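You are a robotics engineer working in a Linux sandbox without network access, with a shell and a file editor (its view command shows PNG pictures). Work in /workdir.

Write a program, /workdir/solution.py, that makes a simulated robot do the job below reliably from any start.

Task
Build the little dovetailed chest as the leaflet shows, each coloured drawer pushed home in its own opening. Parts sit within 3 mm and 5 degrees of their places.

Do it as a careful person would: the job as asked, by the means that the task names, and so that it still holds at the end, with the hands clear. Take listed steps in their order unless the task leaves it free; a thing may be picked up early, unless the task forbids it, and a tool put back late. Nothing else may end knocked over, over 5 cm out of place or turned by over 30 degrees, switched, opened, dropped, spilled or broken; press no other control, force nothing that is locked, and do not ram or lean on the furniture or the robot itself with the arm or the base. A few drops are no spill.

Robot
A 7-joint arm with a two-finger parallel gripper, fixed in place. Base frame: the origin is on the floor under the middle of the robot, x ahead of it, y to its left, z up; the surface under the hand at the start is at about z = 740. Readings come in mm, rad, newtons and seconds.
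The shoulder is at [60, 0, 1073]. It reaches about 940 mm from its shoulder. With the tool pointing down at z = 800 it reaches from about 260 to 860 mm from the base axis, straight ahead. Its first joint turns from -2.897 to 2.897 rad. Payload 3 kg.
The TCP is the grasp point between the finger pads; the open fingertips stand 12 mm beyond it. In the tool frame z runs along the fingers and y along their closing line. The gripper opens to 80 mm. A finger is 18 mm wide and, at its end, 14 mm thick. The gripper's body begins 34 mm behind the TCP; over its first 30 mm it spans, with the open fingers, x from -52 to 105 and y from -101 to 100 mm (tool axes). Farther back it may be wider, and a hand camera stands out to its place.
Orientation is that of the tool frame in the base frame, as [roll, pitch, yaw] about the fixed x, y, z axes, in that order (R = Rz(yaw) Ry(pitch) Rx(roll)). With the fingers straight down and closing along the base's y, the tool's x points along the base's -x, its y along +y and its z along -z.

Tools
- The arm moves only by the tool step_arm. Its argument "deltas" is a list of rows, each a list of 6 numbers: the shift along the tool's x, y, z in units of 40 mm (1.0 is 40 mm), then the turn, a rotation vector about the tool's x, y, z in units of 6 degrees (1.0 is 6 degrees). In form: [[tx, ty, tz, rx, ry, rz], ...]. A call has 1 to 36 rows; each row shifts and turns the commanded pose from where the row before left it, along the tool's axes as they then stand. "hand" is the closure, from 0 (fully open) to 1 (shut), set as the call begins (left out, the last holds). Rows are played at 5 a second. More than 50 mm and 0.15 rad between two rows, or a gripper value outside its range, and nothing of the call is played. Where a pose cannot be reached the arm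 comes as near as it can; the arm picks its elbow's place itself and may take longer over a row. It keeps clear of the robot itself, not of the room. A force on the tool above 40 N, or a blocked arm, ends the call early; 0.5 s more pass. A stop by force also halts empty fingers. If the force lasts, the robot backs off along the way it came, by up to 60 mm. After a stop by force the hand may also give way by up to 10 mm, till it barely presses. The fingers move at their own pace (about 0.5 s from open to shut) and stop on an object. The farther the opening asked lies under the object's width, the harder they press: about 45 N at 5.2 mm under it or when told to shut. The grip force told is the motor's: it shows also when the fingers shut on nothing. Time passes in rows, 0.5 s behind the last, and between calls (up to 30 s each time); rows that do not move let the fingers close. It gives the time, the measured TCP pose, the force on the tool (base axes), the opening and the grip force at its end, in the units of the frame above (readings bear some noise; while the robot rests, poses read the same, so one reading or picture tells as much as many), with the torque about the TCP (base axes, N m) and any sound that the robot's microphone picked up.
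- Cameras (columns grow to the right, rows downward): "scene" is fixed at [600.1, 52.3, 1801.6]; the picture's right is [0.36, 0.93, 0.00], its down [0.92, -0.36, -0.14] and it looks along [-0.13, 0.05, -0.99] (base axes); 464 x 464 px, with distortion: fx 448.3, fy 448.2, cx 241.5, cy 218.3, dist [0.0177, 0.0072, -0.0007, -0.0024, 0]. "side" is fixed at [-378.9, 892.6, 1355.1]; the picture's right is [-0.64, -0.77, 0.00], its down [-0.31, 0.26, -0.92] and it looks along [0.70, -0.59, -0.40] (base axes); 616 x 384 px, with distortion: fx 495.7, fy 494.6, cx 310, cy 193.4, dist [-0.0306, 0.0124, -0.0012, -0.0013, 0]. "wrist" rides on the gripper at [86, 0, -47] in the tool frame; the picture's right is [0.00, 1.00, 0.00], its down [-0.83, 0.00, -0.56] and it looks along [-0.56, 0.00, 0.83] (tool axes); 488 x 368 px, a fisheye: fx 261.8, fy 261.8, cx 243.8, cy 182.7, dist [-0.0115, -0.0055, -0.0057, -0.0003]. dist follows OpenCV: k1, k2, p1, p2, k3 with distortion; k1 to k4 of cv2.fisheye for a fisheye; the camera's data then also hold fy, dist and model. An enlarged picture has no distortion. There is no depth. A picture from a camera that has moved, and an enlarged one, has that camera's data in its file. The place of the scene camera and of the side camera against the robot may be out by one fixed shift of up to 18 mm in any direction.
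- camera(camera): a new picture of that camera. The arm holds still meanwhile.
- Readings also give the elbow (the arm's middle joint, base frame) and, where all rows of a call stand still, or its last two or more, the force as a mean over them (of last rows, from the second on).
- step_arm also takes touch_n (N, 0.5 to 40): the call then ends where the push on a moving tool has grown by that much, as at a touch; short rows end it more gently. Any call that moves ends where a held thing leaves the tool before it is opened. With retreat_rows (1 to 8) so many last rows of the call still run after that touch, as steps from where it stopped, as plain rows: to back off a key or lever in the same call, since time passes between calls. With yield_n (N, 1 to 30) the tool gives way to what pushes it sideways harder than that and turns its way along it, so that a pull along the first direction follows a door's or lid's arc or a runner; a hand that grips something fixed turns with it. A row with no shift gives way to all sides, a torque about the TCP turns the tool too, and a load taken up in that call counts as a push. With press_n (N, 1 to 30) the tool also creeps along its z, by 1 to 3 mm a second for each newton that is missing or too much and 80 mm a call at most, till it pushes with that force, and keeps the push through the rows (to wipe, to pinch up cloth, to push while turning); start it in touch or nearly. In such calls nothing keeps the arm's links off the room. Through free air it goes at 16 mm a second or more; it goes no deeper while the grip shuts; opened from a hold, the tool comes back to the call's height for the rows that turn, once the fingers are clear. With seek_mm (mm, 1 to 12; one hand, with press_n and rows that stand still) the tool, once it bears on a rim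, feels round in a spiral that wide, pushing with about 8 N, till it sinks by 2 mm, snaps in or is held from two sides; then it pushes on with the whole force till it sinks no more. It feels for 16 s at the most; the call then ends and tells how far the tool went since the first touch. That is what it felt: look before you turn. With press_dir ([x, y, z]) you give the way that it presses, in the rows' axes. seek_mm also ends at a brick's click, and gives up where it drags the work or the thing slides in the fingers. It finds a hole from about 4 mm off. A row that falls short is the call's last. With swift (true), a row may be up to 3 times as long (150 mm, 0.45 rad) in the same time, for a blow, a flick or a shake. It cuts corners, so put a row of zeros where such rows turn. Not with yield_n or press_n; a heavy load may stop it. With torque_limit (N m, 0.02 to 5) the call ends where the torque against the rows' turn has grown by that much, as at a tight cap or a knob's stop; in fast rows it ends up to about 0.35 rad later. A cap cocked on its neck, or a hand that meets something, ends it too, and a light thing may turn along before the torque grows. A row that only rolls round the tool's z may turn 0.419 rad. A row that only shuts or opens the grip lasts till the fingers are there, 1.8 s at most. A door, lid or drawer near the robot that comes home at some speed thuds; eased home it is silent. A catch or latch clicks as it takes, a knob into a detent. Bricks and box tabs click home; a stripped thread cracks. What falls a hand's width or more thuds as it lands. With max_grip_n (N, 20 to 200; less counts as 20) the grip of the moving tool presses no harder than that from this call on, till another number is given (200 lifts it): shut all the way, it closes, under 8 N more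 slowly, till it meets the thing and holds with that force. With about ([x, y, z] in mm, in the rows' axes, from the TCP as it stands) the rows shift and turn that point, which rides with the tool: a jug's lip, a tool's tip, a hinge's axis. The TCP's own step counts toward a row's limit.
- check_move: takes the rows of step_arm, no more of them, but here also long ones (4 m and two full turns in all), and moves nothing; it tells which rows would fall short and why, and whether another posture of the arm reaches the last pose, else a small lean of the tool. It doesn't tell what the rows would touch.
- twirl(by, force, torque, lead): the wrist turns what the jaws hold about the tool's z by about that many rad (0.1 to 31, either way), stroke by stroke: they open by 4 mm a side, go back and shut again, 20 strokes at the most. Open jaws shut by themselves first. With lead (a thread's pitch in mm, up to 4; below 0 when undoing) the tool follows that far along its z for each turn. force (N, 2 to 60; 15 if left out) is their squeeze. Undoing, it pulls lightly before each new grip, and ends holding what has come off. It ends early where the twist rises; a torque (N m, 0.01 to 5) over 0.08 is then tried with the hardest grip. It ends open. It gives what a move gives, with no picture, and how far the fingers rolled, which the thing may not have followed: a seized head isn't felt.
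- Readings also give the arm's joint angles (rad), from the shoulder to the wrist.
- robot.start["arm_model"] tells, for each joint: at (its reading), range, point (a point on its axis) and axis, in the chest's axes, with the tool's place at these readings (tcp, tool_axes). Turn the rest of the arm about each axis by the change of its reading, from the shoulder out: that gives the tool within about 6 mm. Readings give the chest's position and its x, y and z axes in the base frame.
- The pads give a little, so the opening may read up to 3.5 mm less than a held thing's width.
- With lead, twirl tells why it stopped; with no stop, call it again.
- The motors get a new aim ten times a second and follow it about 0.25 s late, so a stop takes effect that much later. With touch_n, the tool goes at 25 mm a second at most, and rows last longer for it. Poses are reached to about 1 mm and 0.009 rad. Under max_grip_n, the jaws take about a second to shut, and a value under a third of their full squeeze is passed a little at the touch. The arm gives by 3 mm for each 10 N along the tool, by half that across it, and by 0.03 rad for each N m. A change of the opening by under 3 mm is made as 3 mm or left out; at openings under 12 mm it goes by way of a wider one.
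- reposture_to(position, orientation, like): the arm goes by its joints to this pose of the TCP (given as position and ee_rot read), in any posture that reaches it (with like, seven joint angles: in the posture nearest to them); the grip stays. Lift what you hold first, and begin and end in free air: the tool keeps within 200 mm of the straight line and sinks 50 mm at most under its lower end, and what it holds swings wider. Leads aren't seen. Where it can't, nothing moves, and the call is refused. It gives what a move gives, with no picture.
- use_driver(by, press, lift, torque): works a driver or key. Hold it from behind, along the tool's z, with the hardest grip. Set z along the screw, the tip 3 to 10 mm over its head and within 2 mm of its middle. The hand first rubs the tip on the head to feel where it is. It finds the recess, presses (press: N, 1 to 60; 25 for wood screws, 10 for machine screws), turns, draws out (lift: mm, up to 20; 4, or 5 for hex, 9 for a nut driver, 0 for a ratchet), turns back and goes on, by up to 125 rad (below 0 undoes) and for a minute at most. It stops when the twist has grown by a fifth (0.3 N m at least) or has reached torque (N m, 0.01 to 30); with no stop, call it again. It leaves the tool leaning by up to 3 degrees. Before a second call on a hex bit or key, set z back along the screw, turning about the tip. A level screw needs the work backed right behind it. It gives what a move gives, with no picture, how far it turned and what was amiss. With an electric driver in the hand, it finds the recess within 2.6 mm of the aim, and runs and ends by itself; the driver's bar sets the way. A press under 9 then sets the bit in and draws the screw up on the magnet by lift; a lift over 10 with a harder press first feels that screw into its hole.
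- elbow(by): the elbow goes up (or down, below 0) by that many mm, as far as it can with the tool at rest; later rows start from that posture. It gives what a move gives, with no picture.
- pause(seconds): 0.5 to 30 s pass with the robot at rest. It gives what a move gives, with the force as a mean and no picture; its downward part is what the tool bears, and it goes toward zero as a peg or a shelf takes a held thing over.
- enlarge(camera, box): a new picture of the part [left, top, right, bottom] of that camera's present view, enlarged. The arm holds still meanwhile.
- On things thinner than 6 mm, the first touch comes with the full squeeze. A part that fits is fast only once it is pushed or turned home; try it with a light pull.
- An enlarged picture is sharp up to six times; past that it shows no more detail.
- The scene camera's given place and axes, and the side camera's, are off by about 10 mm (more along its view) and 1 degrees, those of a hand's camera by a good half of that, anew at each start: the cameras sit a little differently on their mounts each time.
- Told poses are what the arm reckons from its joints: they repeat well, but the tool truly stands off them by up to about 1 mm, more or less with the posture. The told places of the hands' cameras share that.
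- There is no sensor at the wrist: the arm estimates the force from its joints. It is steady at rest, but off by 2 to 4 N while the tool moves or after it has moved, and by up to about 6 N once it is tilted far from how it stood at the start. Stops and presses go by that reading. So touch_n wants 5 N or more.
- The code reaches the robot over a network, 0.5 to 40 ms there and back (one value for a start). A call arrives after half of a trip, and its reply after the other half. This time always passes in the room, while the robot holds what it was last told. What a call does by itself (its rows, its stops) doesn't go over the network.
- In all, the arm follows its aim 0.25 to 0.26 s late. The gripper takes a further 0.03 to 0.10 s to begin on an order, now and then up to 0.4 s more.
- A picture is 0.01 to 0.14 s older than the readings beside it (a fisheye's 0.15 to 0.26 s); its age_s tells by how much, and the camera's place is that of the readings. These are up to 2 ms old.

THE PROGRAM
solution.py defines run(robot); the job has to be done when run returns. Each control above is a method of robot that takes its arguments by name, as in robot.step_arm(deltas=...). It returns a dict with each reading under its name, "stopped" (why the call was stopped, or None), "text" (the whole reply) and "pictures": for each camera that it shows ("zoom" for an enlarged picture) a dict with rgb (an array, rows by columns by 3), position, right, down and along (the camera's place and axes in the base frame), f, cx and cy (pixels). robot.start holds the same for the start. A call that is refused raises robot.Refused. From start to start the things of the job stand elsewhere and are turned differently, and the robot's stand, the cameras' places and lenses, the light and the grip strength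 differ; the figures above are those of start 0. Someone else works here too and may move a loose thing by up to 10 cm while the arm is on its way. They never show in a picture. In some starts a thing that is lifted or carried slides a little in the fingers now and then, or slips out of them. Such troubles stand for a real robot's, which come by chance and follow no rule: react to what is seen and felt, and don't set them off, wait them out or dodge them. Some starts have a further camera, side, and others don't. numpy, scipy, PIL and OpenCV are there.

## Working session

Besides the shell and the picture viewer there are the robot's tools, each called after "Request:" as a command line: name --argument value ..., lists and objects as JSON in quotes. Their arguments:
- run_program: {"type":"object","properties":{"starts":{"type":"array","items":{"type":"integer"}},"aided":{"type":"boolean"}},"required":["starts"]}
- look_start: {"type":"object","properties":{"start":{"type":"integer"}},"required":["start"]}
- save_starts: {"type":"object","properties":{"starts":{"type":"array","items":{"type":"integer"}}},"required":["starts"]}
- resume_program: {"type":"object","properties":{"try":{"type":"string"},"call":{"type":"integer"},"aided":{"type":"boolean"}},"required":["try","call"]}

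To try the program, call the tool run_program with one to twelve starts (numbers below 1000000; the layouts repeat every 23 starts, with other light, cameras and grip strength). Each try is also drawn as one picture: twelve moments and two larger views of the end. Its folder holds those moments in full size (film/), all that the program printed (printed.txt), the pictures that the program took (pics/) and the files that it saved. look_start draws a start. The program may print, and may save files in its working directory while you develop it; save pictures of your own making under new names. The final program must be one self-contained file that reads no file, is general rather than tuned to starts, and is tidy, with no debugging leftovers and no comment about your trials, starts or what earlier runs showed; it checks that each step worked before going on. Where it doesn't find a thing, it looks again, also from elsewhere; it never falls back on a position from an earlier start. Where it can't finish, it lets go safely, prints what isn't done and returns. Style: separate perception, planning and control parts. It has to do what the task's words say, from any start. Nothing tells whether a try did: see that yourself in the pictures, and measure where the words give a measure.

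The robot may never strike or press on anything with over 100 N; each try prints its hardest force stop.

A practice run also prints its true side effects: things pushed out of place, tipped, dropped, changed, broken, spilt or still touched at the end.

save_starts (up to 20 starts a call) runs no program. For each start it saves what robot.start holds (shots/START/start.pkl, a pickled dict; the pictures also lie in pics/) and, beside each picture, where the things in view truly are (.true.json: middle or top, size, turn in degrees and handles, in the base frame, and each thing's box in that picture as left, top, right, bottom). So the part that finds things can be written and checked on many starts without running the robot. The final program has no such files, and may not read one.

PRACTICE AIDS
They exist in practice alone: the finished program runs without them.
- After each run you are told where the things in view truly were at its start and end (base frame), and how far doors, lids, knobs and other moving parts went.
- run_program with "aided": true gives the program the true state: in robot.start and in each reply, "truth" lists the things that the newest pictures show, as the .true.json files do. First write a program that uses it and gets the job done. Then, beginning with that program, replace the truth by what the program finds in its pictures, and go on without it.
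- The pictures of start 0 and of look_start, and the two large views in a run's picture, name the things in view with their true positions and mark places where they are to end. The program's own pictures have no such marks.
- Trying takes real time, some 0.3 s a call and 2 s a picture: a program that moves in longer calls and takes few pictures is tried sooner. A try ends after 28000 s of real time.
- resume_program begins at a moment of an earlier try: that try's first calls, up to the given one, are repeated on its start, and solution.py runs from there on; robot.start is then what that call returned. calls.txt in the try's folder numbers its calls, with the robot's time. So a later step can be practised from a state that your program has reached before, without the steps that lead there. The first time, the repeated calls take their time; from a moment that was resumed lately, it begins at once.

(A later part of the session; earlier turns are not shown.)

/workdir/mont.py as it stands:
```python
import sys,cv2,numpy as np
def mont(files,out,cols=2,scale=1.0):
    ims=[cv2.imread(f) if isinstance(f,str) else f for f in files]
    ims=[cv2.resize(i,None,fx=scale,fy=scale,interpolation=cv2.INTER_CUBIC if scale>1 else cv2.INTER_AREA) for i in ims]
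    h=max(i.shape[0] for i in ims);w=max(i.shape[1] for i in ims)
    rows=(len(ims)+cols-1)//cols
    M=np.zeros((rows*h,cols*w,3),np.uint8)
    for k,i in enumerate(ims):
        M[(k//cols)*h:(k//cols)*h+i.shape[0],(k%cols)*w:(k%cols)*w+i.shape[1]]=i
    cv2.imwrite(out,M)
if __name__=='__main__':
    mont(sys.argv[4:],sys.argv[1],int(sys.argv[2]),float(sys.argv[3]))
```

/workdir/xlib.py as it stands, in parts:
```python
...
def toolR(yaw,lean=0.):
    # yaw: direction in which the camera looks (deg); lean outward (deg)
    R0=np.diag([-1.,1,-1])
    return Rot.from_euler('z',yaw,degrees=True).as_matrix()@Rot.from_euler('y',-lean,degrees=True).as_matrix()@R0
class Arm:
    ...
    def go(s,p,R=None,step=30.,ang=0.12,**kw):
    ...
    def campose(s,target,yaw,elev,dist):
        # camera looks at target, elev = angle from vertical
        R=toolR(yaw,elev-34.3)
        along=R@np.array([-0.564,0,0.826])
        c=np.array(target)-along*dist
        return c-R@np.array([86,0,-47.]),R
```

Request:
run_program --starts '[0]'

```text
start 0: the program ran to its end; ended at 80 s after 87 calls; force stops 0; side effects: none; picture: runs/008_start0/film.png
truly, at the start (base frame, mm): chest base middle [590.0, 64.0, 753.0], turned 150.0 degrees; chest side middle [592.0, 469.0, 803.0], turned 76.0 degrees; chest side middle [576.0, 407.0, 803.0], turned -104.0 degrees; chest back panel middle [491.0, 444.0, 791.0], turned -104.0 degrees; chest divider middle [376.0, 349.0, 772.0], turned -104.0 degrees; chest shelf middle [386.0, 478.0, 772.0], turned 25.0 degrees; chest top middle [564.0, 293.0, 768.0], turned -90.0 degrees; red brad drawer middle [617.0, -244.0, 769.0], turned 167.0 degrees; yellow brad drawer middle [449.0, -117.0, 769.0], turned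 22.0 degrees; blue brad drawer middle [463.0, -297.0, 766.0], turned -112.0 degrees; green brad drawer middle [601.0, -120.0, 769.0], turned -175.0 degrees; drawer board middle [499.0, -184.0, 745.0], turned -100.0 degrees; carcase board middle [482.0, 400.0, 751.0], turned -104.0 degrees; chest leaflet middle [827.0, 134.0, 873.0], turned -88.0 degrees
truly, at the end (base frame, mm): chest base middle [590.0, 64.0, 753.0], turned 150.0 degrees; chest side middle [592.0, 469.0, 803.0], turned 76.0 degrees; chest side middle [576.0, 407.0, 803.0], turned -104.0 degrees; chest back panel middle [491.0, 444.0, 791.0], turned -104.0 degrees; chest divider middle [376.0, 349.0, 772.0], turned -104.0 degrees; chest shelf middle [386.0, 478.0, 772.0], turned 25.0 degrees; chest top middle [564.0, 293.0, 768.0], turned -90.0 degrees; red brad drawer middle [617.0, -244.0, 769.0], turned 167.0 degrees; yellow brad drawer middle [449.0, -117.0, 769.0], turned 22.0 degrees; blue brad drawer middle [463.0, -297.0, 766.0], turned -112.0 degrees; green brad drawer middle [601.0, -120.0, 769.0], turned -175.0 degrees; chest leaflet middle [827.0, 134.0, 873.0], turned -88.0 degrees; drawer board middle [499.0, -184.0, 745.0], turned -100.0 degrees; carcase board middle [482.0, 400.0, 751.0], turned -104.0 degrees; lorry chassis middle [535.0, 27.0, 417.0], turned -90.0 degrees
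  -0.3 ]
 [-0.1  -0.2   0.    0.2  -0.5  -0.1  -0.1   0.1  -0.7  -0.3 ]
 [-0.01 -0.01 -0.01 -0.01 -0.01 -0.01 -0.01 -0.01 -0.01 -0.01]
 [ 0.23  0.23  0.23  0.23  0.23  0.23  0.23  0.23  0.23  0.23]
 [-0.17 -0.17 -0.17 -0.17 -0.17 -0.17 -0.17 -0.17 -0.17 -0.17]]
go [590.  64. 900.] err [-0.3 -0.2 -0.3] [-0.04  0.11 -0.23] F [-0.3, 0.8, -0.9] gap 80.0 0.0 None t 26.1 real 0.4
descent 4 1
[[-0.1   0.   -0.2   0.   -0.1   0.1   0.1   0.    0.1   0.2 ]
 [-0.4  -0.5  -0.3  -0.1  -0.2  -0.1   0.1   0.1  -0.2  -0.1 ]
 [-0.3  -0.3  -0.1  -0.1  -0.6   0.3  -0.7  -0.8   0.2  -0.2 ]
 [-0.06 -0.06 -0.06 -0.06 -0.06 -0.04 -0.06 -0.06 -0.06 -0.06]
 [ 0.22  0.22  0.22  0.22  0.22  0.11  0.22  0.22  0.22  0.22]
 [-0.23 -0.23 -0.23 -0.23 -0.23 -0.23 -0.23 -0.23 -0.23 -0.23]]
go [590.  64. 900.] err [-0.2 -0.1 -0.3] [-0.04  0.11 -0.23] F [-0.1, 1.1, -1.1] gap 80.0 0.0 None t 34.2 real 0.5
descent 2.5 3
[[-0.2  -0.1   0.    0.   -0.1  -0.2   0.1  -0.1   0.   -0.2 ]
 [-0.1   0.    0.    0.    0.1   0.2   0.4  -0.2  -0.4  -0.3 ]
 [-0.2  -0.2   0.1   0.1   0.2  -0.4   0.   -0.4  -0.2  -0.2 ]
 [-0.06 -0.06 -0.06 -0.06 -0.04 -0.06 -0.04 -0.06 -0.04 -0.06]
 [ 0.22  0.22  0.22  0.22  0.11  0.22  0.11  0.22  0.11  0.22]
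 [-0.23 -0.23 -0.23 -0.23 -0.23 -0.23 -0.23 -0.23 -0.23 -0.23]]
repeat up
[[-0.5  -0.23 -0.46  0.01 -0.22  0.35 -0.08 -0.31 -0.54  0.13]
 [-0.2  -0.03  0.24  0.01  0.38 -0.15  0.02  0.19  0.46  0.13]
 [ 0.1   0.1  -0.3   0.2  -0.1  -0.3   0.1  -0.1  -0.4  -0.5 ]
 [-0.04 -0.06 -0.04 -0.06  0.    0.    0.    0.    0.    0.  ]
 [ 0.11  0.22  0.11  0.22  0.12  0.12  0.12  0.12  0.12  0.12]
 [-0.23 -0.28 -0.33 -0.38  0.09  0.04 -0.01 -0.06 -0.11 -0.16]]
repeat diag
[[ 0.3  -0.33  0.14  0.01  0.08 -0.75 -0.88 -1.01 -0.24 -0.57]
 [-0.1  -0.23  0.04 -0.59 -0.42 -0.45 -0.68 -0.51 -0.24 -0.57]
 [ 0.2  -0.2  -0.4   0.2  -0.3  -0.6  -0.1   0.5  -0.2  -0.3 ]
 [ 0.01  0.03  0.03  0.03  0.11  0.11  0.12  0.12 -0.28 -0.08]
 [ 0.12  0.01  0.01  0.01 -0.1  -0.1  -0.15 -0.15  0.06 -0.07]
 [ 0.   -0.05 -0.1   0.08  0.03  0.04 -0.01  0.05  0.12  0.13]]
repeat diag2
[[-0.6  -0.33 -0.36 -0.49 -0.82 -0.35 -0.28 -0.51 -1.04 -0.87]
 [ 0.3  -1.13 -0.66 -0.59 -0.62 -0.55 -0.18 -0.31 -0.64 -0.87]
 [ 0.2  -0.1  -0.3  -0.4  -0.2   0.1   0.3  -0.2   0.2  -0.1 ]
 [-0.07 -0.    0.16  0.18  0.18  0.2  -0.12 -0.11 -0.11 -0.09]
 [-0.13 -0.18  0.26  0.15  0.15  0.04  0.15  0.1   0.1  -0.02]
 [-0.23 -0.16 -0.1  -0.15 -0.08 -0.13 -0.18 -0.23  0.12 -0.27]]
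[0.145, 0.328, -0.028, 2.281, 0.016, 0.534, -0.073]
```

```bash
cd /workdir; cat $(ls -d runs/* | tail -1)/printed.txt | grep -v '^go' | cut -c1-150; P=runs/007_start0/pics; python3 mont.py v/a.png 3 1 $P/*zoom.png
```

```text
descent 1.2 1
[[-0.1  -0.1  -0.1  -0.1  -0.1  -0.1   0.   -0.1   0.   -0.3 ]
 [-0.3  -0.5  -0.5  -0.2  -0.3  -0.4  -0.5  -0.4  -0.5  -0.4 ]
 [-0.1   0.1  -0.3   0.3  -0.1   0.    0.    0.4  -0.6  -0.6 ]
 [-0.02 -0.02 -0.02 -0.02 -0.02 -0.02 -0.02 -0.02 -0.02 -0.02]
 [ 0.29  0.29  0.29  0.29  0.29  0.29  0.29  0.29  0.29  0.29]
 [-0.17 -0.11 -0.11 -0.11 -0.11 -0.11 -0.11 -0.11 -0.11 -0.11]]
descent 1.5 1
[[-0.5  -0.3  -0.4  -0.5  -0.3  -0.4  -0.2  -0.4  -0.1  -0.1 ]
 [-0.4  -0.3  -0.4  -0.3  -0.4  -0.5  -0.6  -0.4  -0.4  -0.2 ]
 [ 0.1   0.2  -0.4   0.1  -0.4   0.1   0.   -0.1   0.1   0.1 ]
 [-0.02 -0.02 -0.02 -0.02 -0.1  -0.02 -0.02 -0.02 -0.02 -0.02]
 [ 0.29  0.29  0.29  0.29  0.39  0.29  0.29  0.29  0.29  0.29]
 [-0.11 -0.11 -0.11 -0.11 -0.11 -0.11 -0.11 -0.11 -0.11 -0.11]]
descent 2.5 1
[[ 0.2   0.1   0.    0.1   0.1   0.    0.1  -0.1   0.    0.1 ]
 [-0.4  -0.4  -0.3  -0.3  -0.3  -0.3  -0.3  -0.4  -0.4  -0.3 ]
 [-0.1  -0.2   0.    0.2  -0.5  -0.1  -0.1   0.1  -0.7  -0.3 ]
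 [-0.01 -0.01 -0.01 -0.01 -0.01 -0.01 -0.01 -0.01 -0.01 -0.01]
 [ 0.23  0.23  0.23  0.23  0.23  0.23  0.23  0.23  0.23  0.23]
 [-0.17 -0.17 -0.17 -0.17 -0.17 -0.17 -0.17 -0.17 -0.17 -0.17]]
descent 4 1
[[-0.1   0.   -0.2   0.   -0.1   0.1   0.1   0.    0.1   0.2 ]
 [-0.4  -0.5  -0.3  -0.1  -0.2  -0.1   0.1   0.1  -0.2  -0.1 ]
 [-0.3  -0.3  -0.1  -0.1  -0.6   0.3  -0.7  -0.8   0.2  -0.2 ]
 [-0.06 -0.06 -0.06 -0.06 -0.06 -0.04 -0.06 -0.06 -0.06 -0.06]
 [ 0.22  0.22  0.22  0.22  0.22  0.11  0.22  0.22  0.22  0.22]
 [-0.23 -0.23 -0.23 -0.23 -0.23 -0.23 -0.23 -0.23 -0.23 -0.23]]
descent 2.5 3
[[-0.2  -0.1   0.    0.   -0.1  -0.2   0.1  -0.1   0.   -0.2 ]
 [-0.1   0.    0.    0.    0.1   0.2   0.4  -0.2  -0.4  -0.3 ]
 [-0.2  -0.2   0.1   0.1   0.2  -0.4   0.   -0.4  -0.2  -0.2 ]
 [-0.06 -0.06 -0.06 -0.06 -0.04 -0.06 -0.04 -0.06 -0.04 -0.06]
 [ 0.22  0.22  0.22  0.22  0.11  0.22  0.11  0.22  0.11  0.22]
 [-0.23 -0.23 -0.23 -0.23 -0.23 -0.23 -0.23 -0.23 -0.23 -0.23]]
repeat up
[[-0.5  -0.23 -0.46  0.01 -0.22  0.35 -0.08 -0.31 -0.54  0.13]
 [-0.2  -0.03  0.24  0.01  0.38 -0.15  0.02  0.19  0.46  0.13]
 [ 0.1   0.1  -0.3   0.2  -0.1  -0.3   0.1  -0.1  -0.4  -0.5 ]
 [-0.04 -0.06 -0.04 -0.06  0.    0.    0.    0.    0.    0.  ]
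 [ 0.11  0.22  0.11  0.22  0.12  0.12  0.12  0.12  0.12  0.12]
 [-0.23 -0.28 -0.33 -0.38  0.09  0.04 -0.01 -0.06 -0.11 -0.16]]
repeat diag
[[ 0.3  -0.33  0.14  0.01  0.08 -0.75 -0.88 -1.01 -0.24 -0.57]
 [-0.1  -0.23  0.04 -0.59 -0.42 -0.45 -0.68 -0.51 -0.24 -0.57]
 [ 0.2  -0.2  -0.4   0.2  -0.3  -0.6  -0.1   0.5  -0.2  -0.3 ]
 [ 0.01  0.03  0.03  0.03  0.11  0.11  0.12  0.12 -0.28 -0.08]
 [ 0.12  0.01  0.01  0.01 -0.1  -0.1  -0.15 -0.15  0.06 -0.07]
 [ 0.   -0.05 -0.1   0.08  0.03  0.04 -0.01  0.05  0.12  0.13]]
repeat diag2
[[-0.6  -0.33 -0.36 -0.49 -0.82 -0.35 -0.28 -0.51 -1.04 -0.87]
 [ 0.3  -1.13 -0.66 -0.59 -0.62 -0.55 -0.18 -0.31 -0.64 -0.87]
 [ 0.2  -0.1  -0.3  -0.4  -0.2   0.1   0.3  -0.2   0.2  -0.1 ]
 [-0.07 -0.    0.16  0.18  0.18  0.2  -0.12 -0.11 -0.11 -0.09]
 [-0.13 -0.18  0.26  0.15  0.15  0.04  0.15  0.1   0.1  -0.02]
 [-0.23 -0.16 -0.1  -0.15 -0.08 -0.13 -0.18 -0.23  0.12 -0.27]]
[0.145, 0.328, -0.028, 2.281, 0.016, 0.534, -0.073]
```

View /workdir/v/a.png

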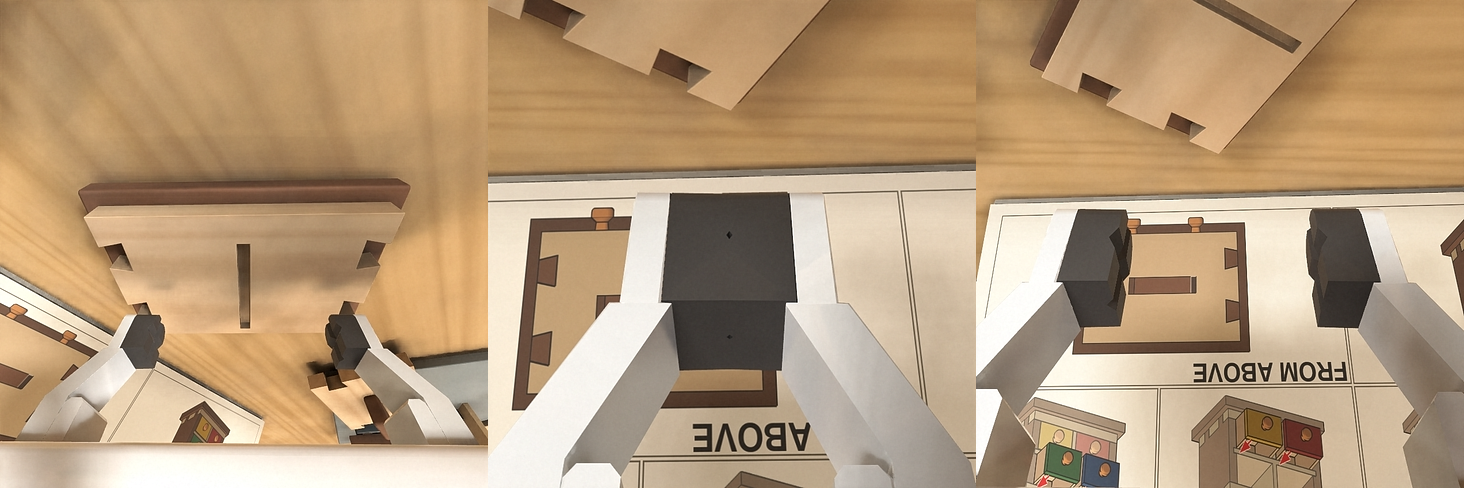

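```bash
cd /workdir; cat xlib.py > solution.py; cat >> solution.py <<'E'
def run(robot):
    a=Arm(robot)
    c=robot.start['pictures']['side']
    def shot(cam,P,mm):
        c=robot.start['pictures'][cam];d=np.array(P)-c['position'];z=d@c['along']
        u=c['cx']+c['f']*(d@c['right'])/z;v=c['cy']+c['f']*(d@c['down'])/z;h=mm*c['f']/z
        robot.enlarge(camera=cam,box=[int(u-h),int(v-h),int(u+h),int(v+h)])
    p=np.array([380,250,1150.])
    for yaw in(50,-40):
        a.go(p,toolR(yaw));shot('side',p+[0,0,70],130)
    for yaw,lean in((-40,60),(140,-60)):
        a.go(p,toolR(yaw,0));a.go(p,toolR(yaw,-lean if yaw<0 else -lean));shot('side',p,130);a.go(p,toolR(yaw,0))
    a.go([590,64,920],toolR(0))
    a.go([590,64,900],toolR(60));a.go(a.p,hand=0)
    p,R=a.campose([590-57,64+33,766],60,40,110);p,R=a.campose([590+40,64-40,766],0,34,150);a.go(p,R);a.go(p,R)
    robot.enlarge(camera='wrist',box=[204,143,284,223])
E
```

```text
(no output)
```

Request:
run_program --starts '[0]' --aided true

```text
start 0: the program crashed; ended at 2 s after 2 calls; force stops 0; side effects: none; picture: runs/009_start0/film.png
truly, at the start (base frame, mm): chest base middle [590.0, 64.0, 753.0], turned 150.0 degrees; chest side middle [592.0, 469.0, 803.0], turned 76.0 degrees; chest side middle [576.0, 407.0, 803.0], turned -104.0 degrees; chest back panel middle [491.0, 444.0, 791.0], turned -104.0 degrees; chest divider middle [376.0, 349.0, 772.0], turned -104.0 degrees; chest shelf middle [386.0, 478.0, 772.0], turned 25.0 degrees; chest top middle [564.0, 293.0, 768.0], turned -90.0 degrees; red brad drawer middle [617.0, -244.0, 769.0], turned 167.0 degrees; yellow brad drawer middle [449.0, -117.0, 769.0], turned 22.0 degrees; blue brad drawer middle [463.0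, -297.0, 766.0], turned -112.0 degrees; green brad drawer middle [601.0, -120.0, 769.0], turned -175.0 degrees; drawer board middle [499.0, -184.0, 745.0], turned -100.0 degrees; carcase board middle [482.0, 400.0, 751.0], turned -104.0 degrees; chest leaflet middle [827.0, 134.0, 873.0], turned -88.0 degrees
truly, at the end (base frame, mm): chest base middle [590.0, 64.0, 753.0], turned 150.0 degrees; chest side middle [592.0, 469.0, 803.0], turned 76.0 degrees; chest side middle [576.0, 407.0, 803.0], turned -104.0 degrees; chest back panel middle [491.0, 444.0, 791.0], turned -104.0 degrees; chest divider middle [376.0, 349.0, 772.0], turned -104.0 degrees; chest shelf middle [386.0, 478.0, 772.0], turned 25.0 degrees; chest top middle [564.0, 293.0, 768.0], turned -90.0 degrees; red brad drawer middle [617.0, -244.0, 769.0], turned 167.0 degrees; yellow brad drawer middle [449.0, -117.0, 769.0], turned 22.0 degrees; blue brad drawer middle [463.0, -297.0, 766.0], turned -112.0 degrees; green brad drawer middle [601.0, -120.0, 769.0], turned -175.0 degrees; carcase board middle [482.0, 400.0, 751.0], turned -104.0 degrees
go [ 380.  250. 1150.] err [-0.5  1.1  0. ] [-0.13 -0.16 -0.  ] F [-0.3, 1.2, -1.0] gap 80.0 0.2 None t 2.1 real 0.9
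Traceback (most recent call last):
  File "solution.py", line 45, in run
    a.go(p,toolR(yaw));shot('side',p+[0,0,70],130)
                       ~~~~^^^^^^^^^^^^^^^^^^^^^^^
  File "solution.py", line 42, in shot
    robot.enlarge(camera=cam,box=[int(u-h),int(v-h),int(u+h),int(v+h)])
    ~~~~~~~~~~~~~^^^^^^^^^^^^^^^^^^^^^^^^^^^^^^^^^^^^^^^^^^^^^^^^^^^^^^
Refused: -15 is not a number from 0 to 384
```

```bash
cd /workdir; P=$(ls -d runs/* | tail -1)/pics; python3 mont.py v/a.png 3 1 $P/*zoom.png
```

```text
[ WARN:0@0.019] global loadsave.cpp:275 findDecoder imread_('runs/009_start0/pics/*zoom.png'): can't open/read file: check file path/integrity
Traceback (most recent call last):
  File "/workdir/mont.py", line 12, in <module>
    mont(sys.argv[4:],sys.argv[1],int(sys.argv[2]),float(sys.argv[3]))
    ~~~~^^^^^^^^^^^^^^^^^^^^^^^^^^^^^^^^^^^^^^^^^^^^^^^^^^^^^^^^^^^^^^
  File "/workdir/mont.py", line 4, in mont
    ims=[cv2.resize(i,None,fx=scale,fy=scale,interpolation=cv2.INTER_CUBIC if scale>1 else cv2.INTER_AREA) for i in ims]
         ~~~~~~~~~~^^^^^^^^^^^^^^^^^^^^^^^^^^^^^^^^^^^^^^^^^^^^^^^^^^^^^^^^^^^^^^^^^^^^^^^^^^^^^^^^^^^^^^^
cv2.error: OpenCV(4.12.0) /io/opencv/modules/imgproc/src/resize.cpp:4208: error: (-215:Assertion failed) !ssize.empty() in function 'resize'
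```

View /workdir/v/a.png

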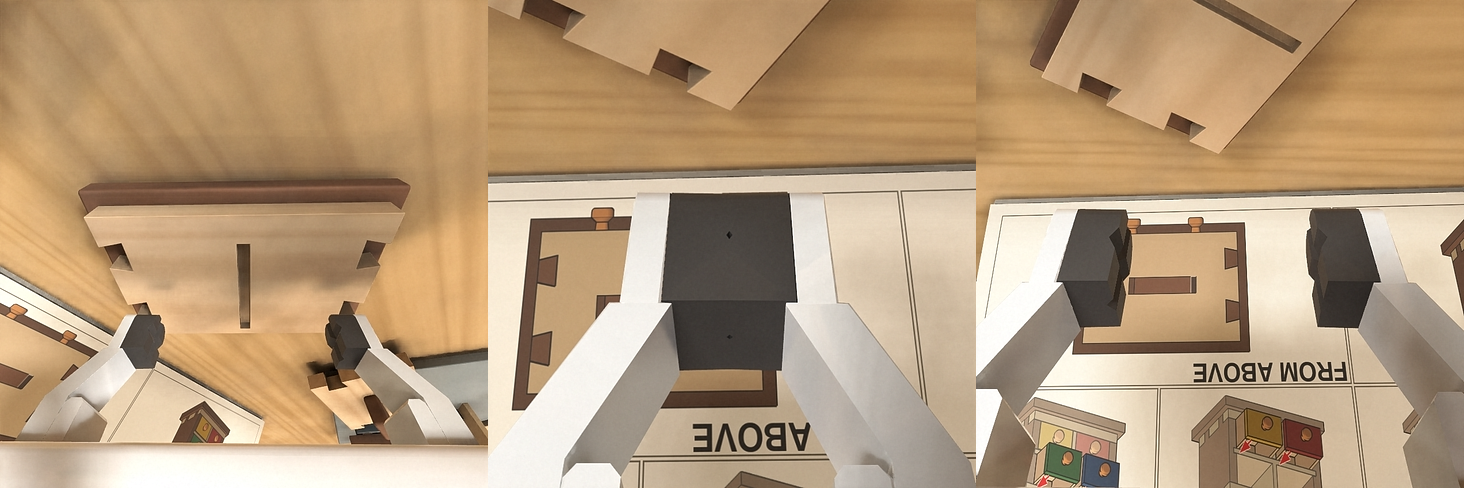

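```bash
cd /workdir; cat xlib.py > solution.py; cat >> solution.py <<'E'
def run(robot):
    a=Arm(robot)
    def shot(cam,P,mm):
        c=robot.start['pictures'][cam];d=np.array(P)-c['position'];z=d@c['along']
        u=c['cx']+c['f']*(d@c['right'])/z;v=c['cy']+c['f']*(d@c['down'])/z;h=mm*c['f']/z
        robot.enlarge(camera=cam,box=[int(u-h),max(0,int(v-h)),int(u+h),int(v+h)])
    p=np.array([400,150,1000.])
    for yaw in(46,-44):
        a.go(p,toolR(yaw));a.go(p);shot('side',p+[0,0,70],130)
    for yaw,lean in((46,-20),(136,0)):
        a.go(p,toolR(yaw,lean));a.go(p);shot('side',p+[0,0,70],130);a.go(p,toolR(yaw,0))
    a.go(p,toolR(0,85));a.go(p);shot('scene',p-[70,0,0],130)
    a.go([590,64,920],toolR(0))
    p,R=a.campose([590+40,64-40,766],0,34,150);a.go(p,R);a.go(p,R)
    robot.enlarge(camera='wrist',box=[204,143,284,223])
E
```

```text
(no output)
```

Request:
run_program --starts '[0]' --aided true

```text
start 0: the program ran to its end; ended at 27 s after 21 calls; force stops 0; side effects: none; picture: runs/010_start0/film.png
truly, at the start (base frame, mm): chest base middle [590.0, 64.0, 753.0], turned 150.0 degrees; chest side middle [592.0, 469.0, 803.0], turned 76.0 degrees; chest side middle [576.0, 407.0, 803.0], turned -104.0 degrees; chest back panel middle [491.0, 444.0, 791.0], turned -104.0 degrees; chest divider middle [376.0, 349.0, 772.0], turned -104.0 degrees; chest shelf middle [386.0, 478.0, 772.0], turned 25.0 degrees; chest top middle [564.0, 293.0, 768.0], turned -90.0 degrees; red brad drawer middle [617.0, -244.0, 769.0], turned 167.0 degrees; yellow brad drawer middle [449.0, -117.0, 769.0], turned 22.0 degrees; blue brad drawer middle [463.0, -297.0, 766.0], turned -112.0 degrees; green brad drawer middle [601.0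, -120.0, 769.0], turned -175.0 degrees; drawer board middle [499.0, -184.0, 745.0], turned -100.0 degrees; carcase board middle [482.0, 400.0, 751.0], turned -104.0 degrees; chest leaflet middle [827.0, 134.0, 873.0], turned -88.0 degrees
truly, at the end (base frame, mm): chest base middle [590.0, 64.0, 753.0], turned 150.0 degrees; chest side middle [592.0, 469.0, 803.0], turned 76.0 degrees; chest side middle [576.0, 407.0, 803.0], turned -104.0 degrees; chest back panel middle [491.0, 444.0, 791.0], turned -104.0 degrees; chest divider middle [376.0, 349.0, 772.0], turned -104.0 degrees; chest shelf middle [386.0, 478.0, 772.0], turned 25.0 degrees; chest top middle [564.0, 293.0, 768.0], turned -90.0 degrees; red brad drawer middle [617.0, -244.0, 769.0], turned 167.0 degrees; yellow brad drawer middle [449.0, -117.0, 769.0], turned 22.0 degrees; blue brad drawer middle [463.0, -297.0, 766.0], turned -112.0 degrees; green brad drawer middle [601.0, -120.0, 769.0], turned -175.0 degrees; chest leaflet middle [827.0, 134.0, 873.0], turned -88.0 degrees; carcase board middle [482.0, 400.0, 751.0], turned -104.0 degrees; drawer board middle [499.0, -184.0, 745.0], turned -100.0 degrees
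go [ 400.  150. 1000.] err [ 0.2  0.8 -0.2] [-0.39  0.09 -0.01] F [0.5, 0.6, -0.7] gap 80.0 0.2 None t 1.9 real 1.1
go [ 400.  150. 1000.] err [ 0.2  0.5 -0.2] [-0.27  0.13 -0.19] F [0.4, 0.6, -0.8] gap 80.0 0.0 None t 2.6 real 0.4
go [ 400.  150. 1000.] err [ 0.6 -0.1 -0.4] [ 0.06  0.1  -0.38] F [-0.3, 0.2, -0.3] gap 80.0 0.0 None t 6.0 real 1.8
go [ 400.  150. 1000.] err [ 0.6  0.  -0.4] [ 0.1   0.06 -0.21] F [-0.4, 0.3, -0.3] gap 80.0 0.1 None t 6.7 real 0.6
go [ 400.  150. 1000.] err [-0.2  0.  -0.2] [ 0.11 -0.06  0.09] F [-0.2, 0.7, -1.2] gap 80.0 0.0 None t 10.1 real 2.0
go [ 400.  150. 1000.] err [ 0.   0.2 -0.3] [ 0.11 -0.06 -0.03] F [0.0, 1.0, -1.1] gap 80.0 0.0 None t 10.8 real 0.4
go [ 400.  150. 1000.] err [-0.5 -0.5 -0.5] [-0.19  0.05 -0.13] F [-0.8, 0.3, 0.2] gap 80.0 0.0 None t 12.0 real 0.7
go [ 400.  150. 1000.] err [-0.1  0.1 -0.6] [-0.26 -0.14  0.17] F [-1.3, 1.3, -0.8] gap 80.0 0.0 None t 15.3 real 2.2
go [ 400.  150. 1000.] err [ 0.  -0.1 -0.7] [-0.26 -0.14 -0.  ] F [-1.2, 1.4, -0.7] gap 80.0 0.1 None t 16.0 real 0.4
go [ 400.  150. 1000.] err [ 0.  -0.1 -0.7] [-0.26 -0.14 -0.  ] F [-1.3, 1.0, -0.9] gap 80.0 0.0 None t 16.7 real 0.5
go [ 400.  150. 1000.] err [ 0.1  0.  -0.4] [-30.66  12.35  33.16] F [1.3, 0.3, 0.7] gap 80.0 0.1 None t 21.7 real 3.0
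go [ 400.  150. 1000.] err [ 0.1  0.1 -0.4] [-30.66  12.35  33.16] F [1.0, 0.3, 0.7] gap 80.0 0.0 None t 22.4 real 0.6
go [590.  64. 920.] err [-62.1  75.9  17.2] [-20.61 -17.01  40.1 ] F [0.7, 1.5, -0.8] gap 80.0 0.0 None t 24.9 real 1.5
go [631.8   24.   842.89] err [-20.6   98.9   47.21] [-20.45 -17.1   40.27] F [0.7, 1.0, -0.7] gap 80.0 0.1 None t 26.2 real 0.8
go [631.8   24.   842.89] err [-20.9   98.6   47.41] [-20.54 -17.2   40.24] F [0.6, 1.0, -1.0] gap 80.0 0.0 None t 27.0 real 0.4
```

```bash
cd /workdir; P=$(ls -d runs/* | tail -1)/pics; python3 mont.py v/a.png 3 1 $P/*zoom.png
```

```text
(no output)
```

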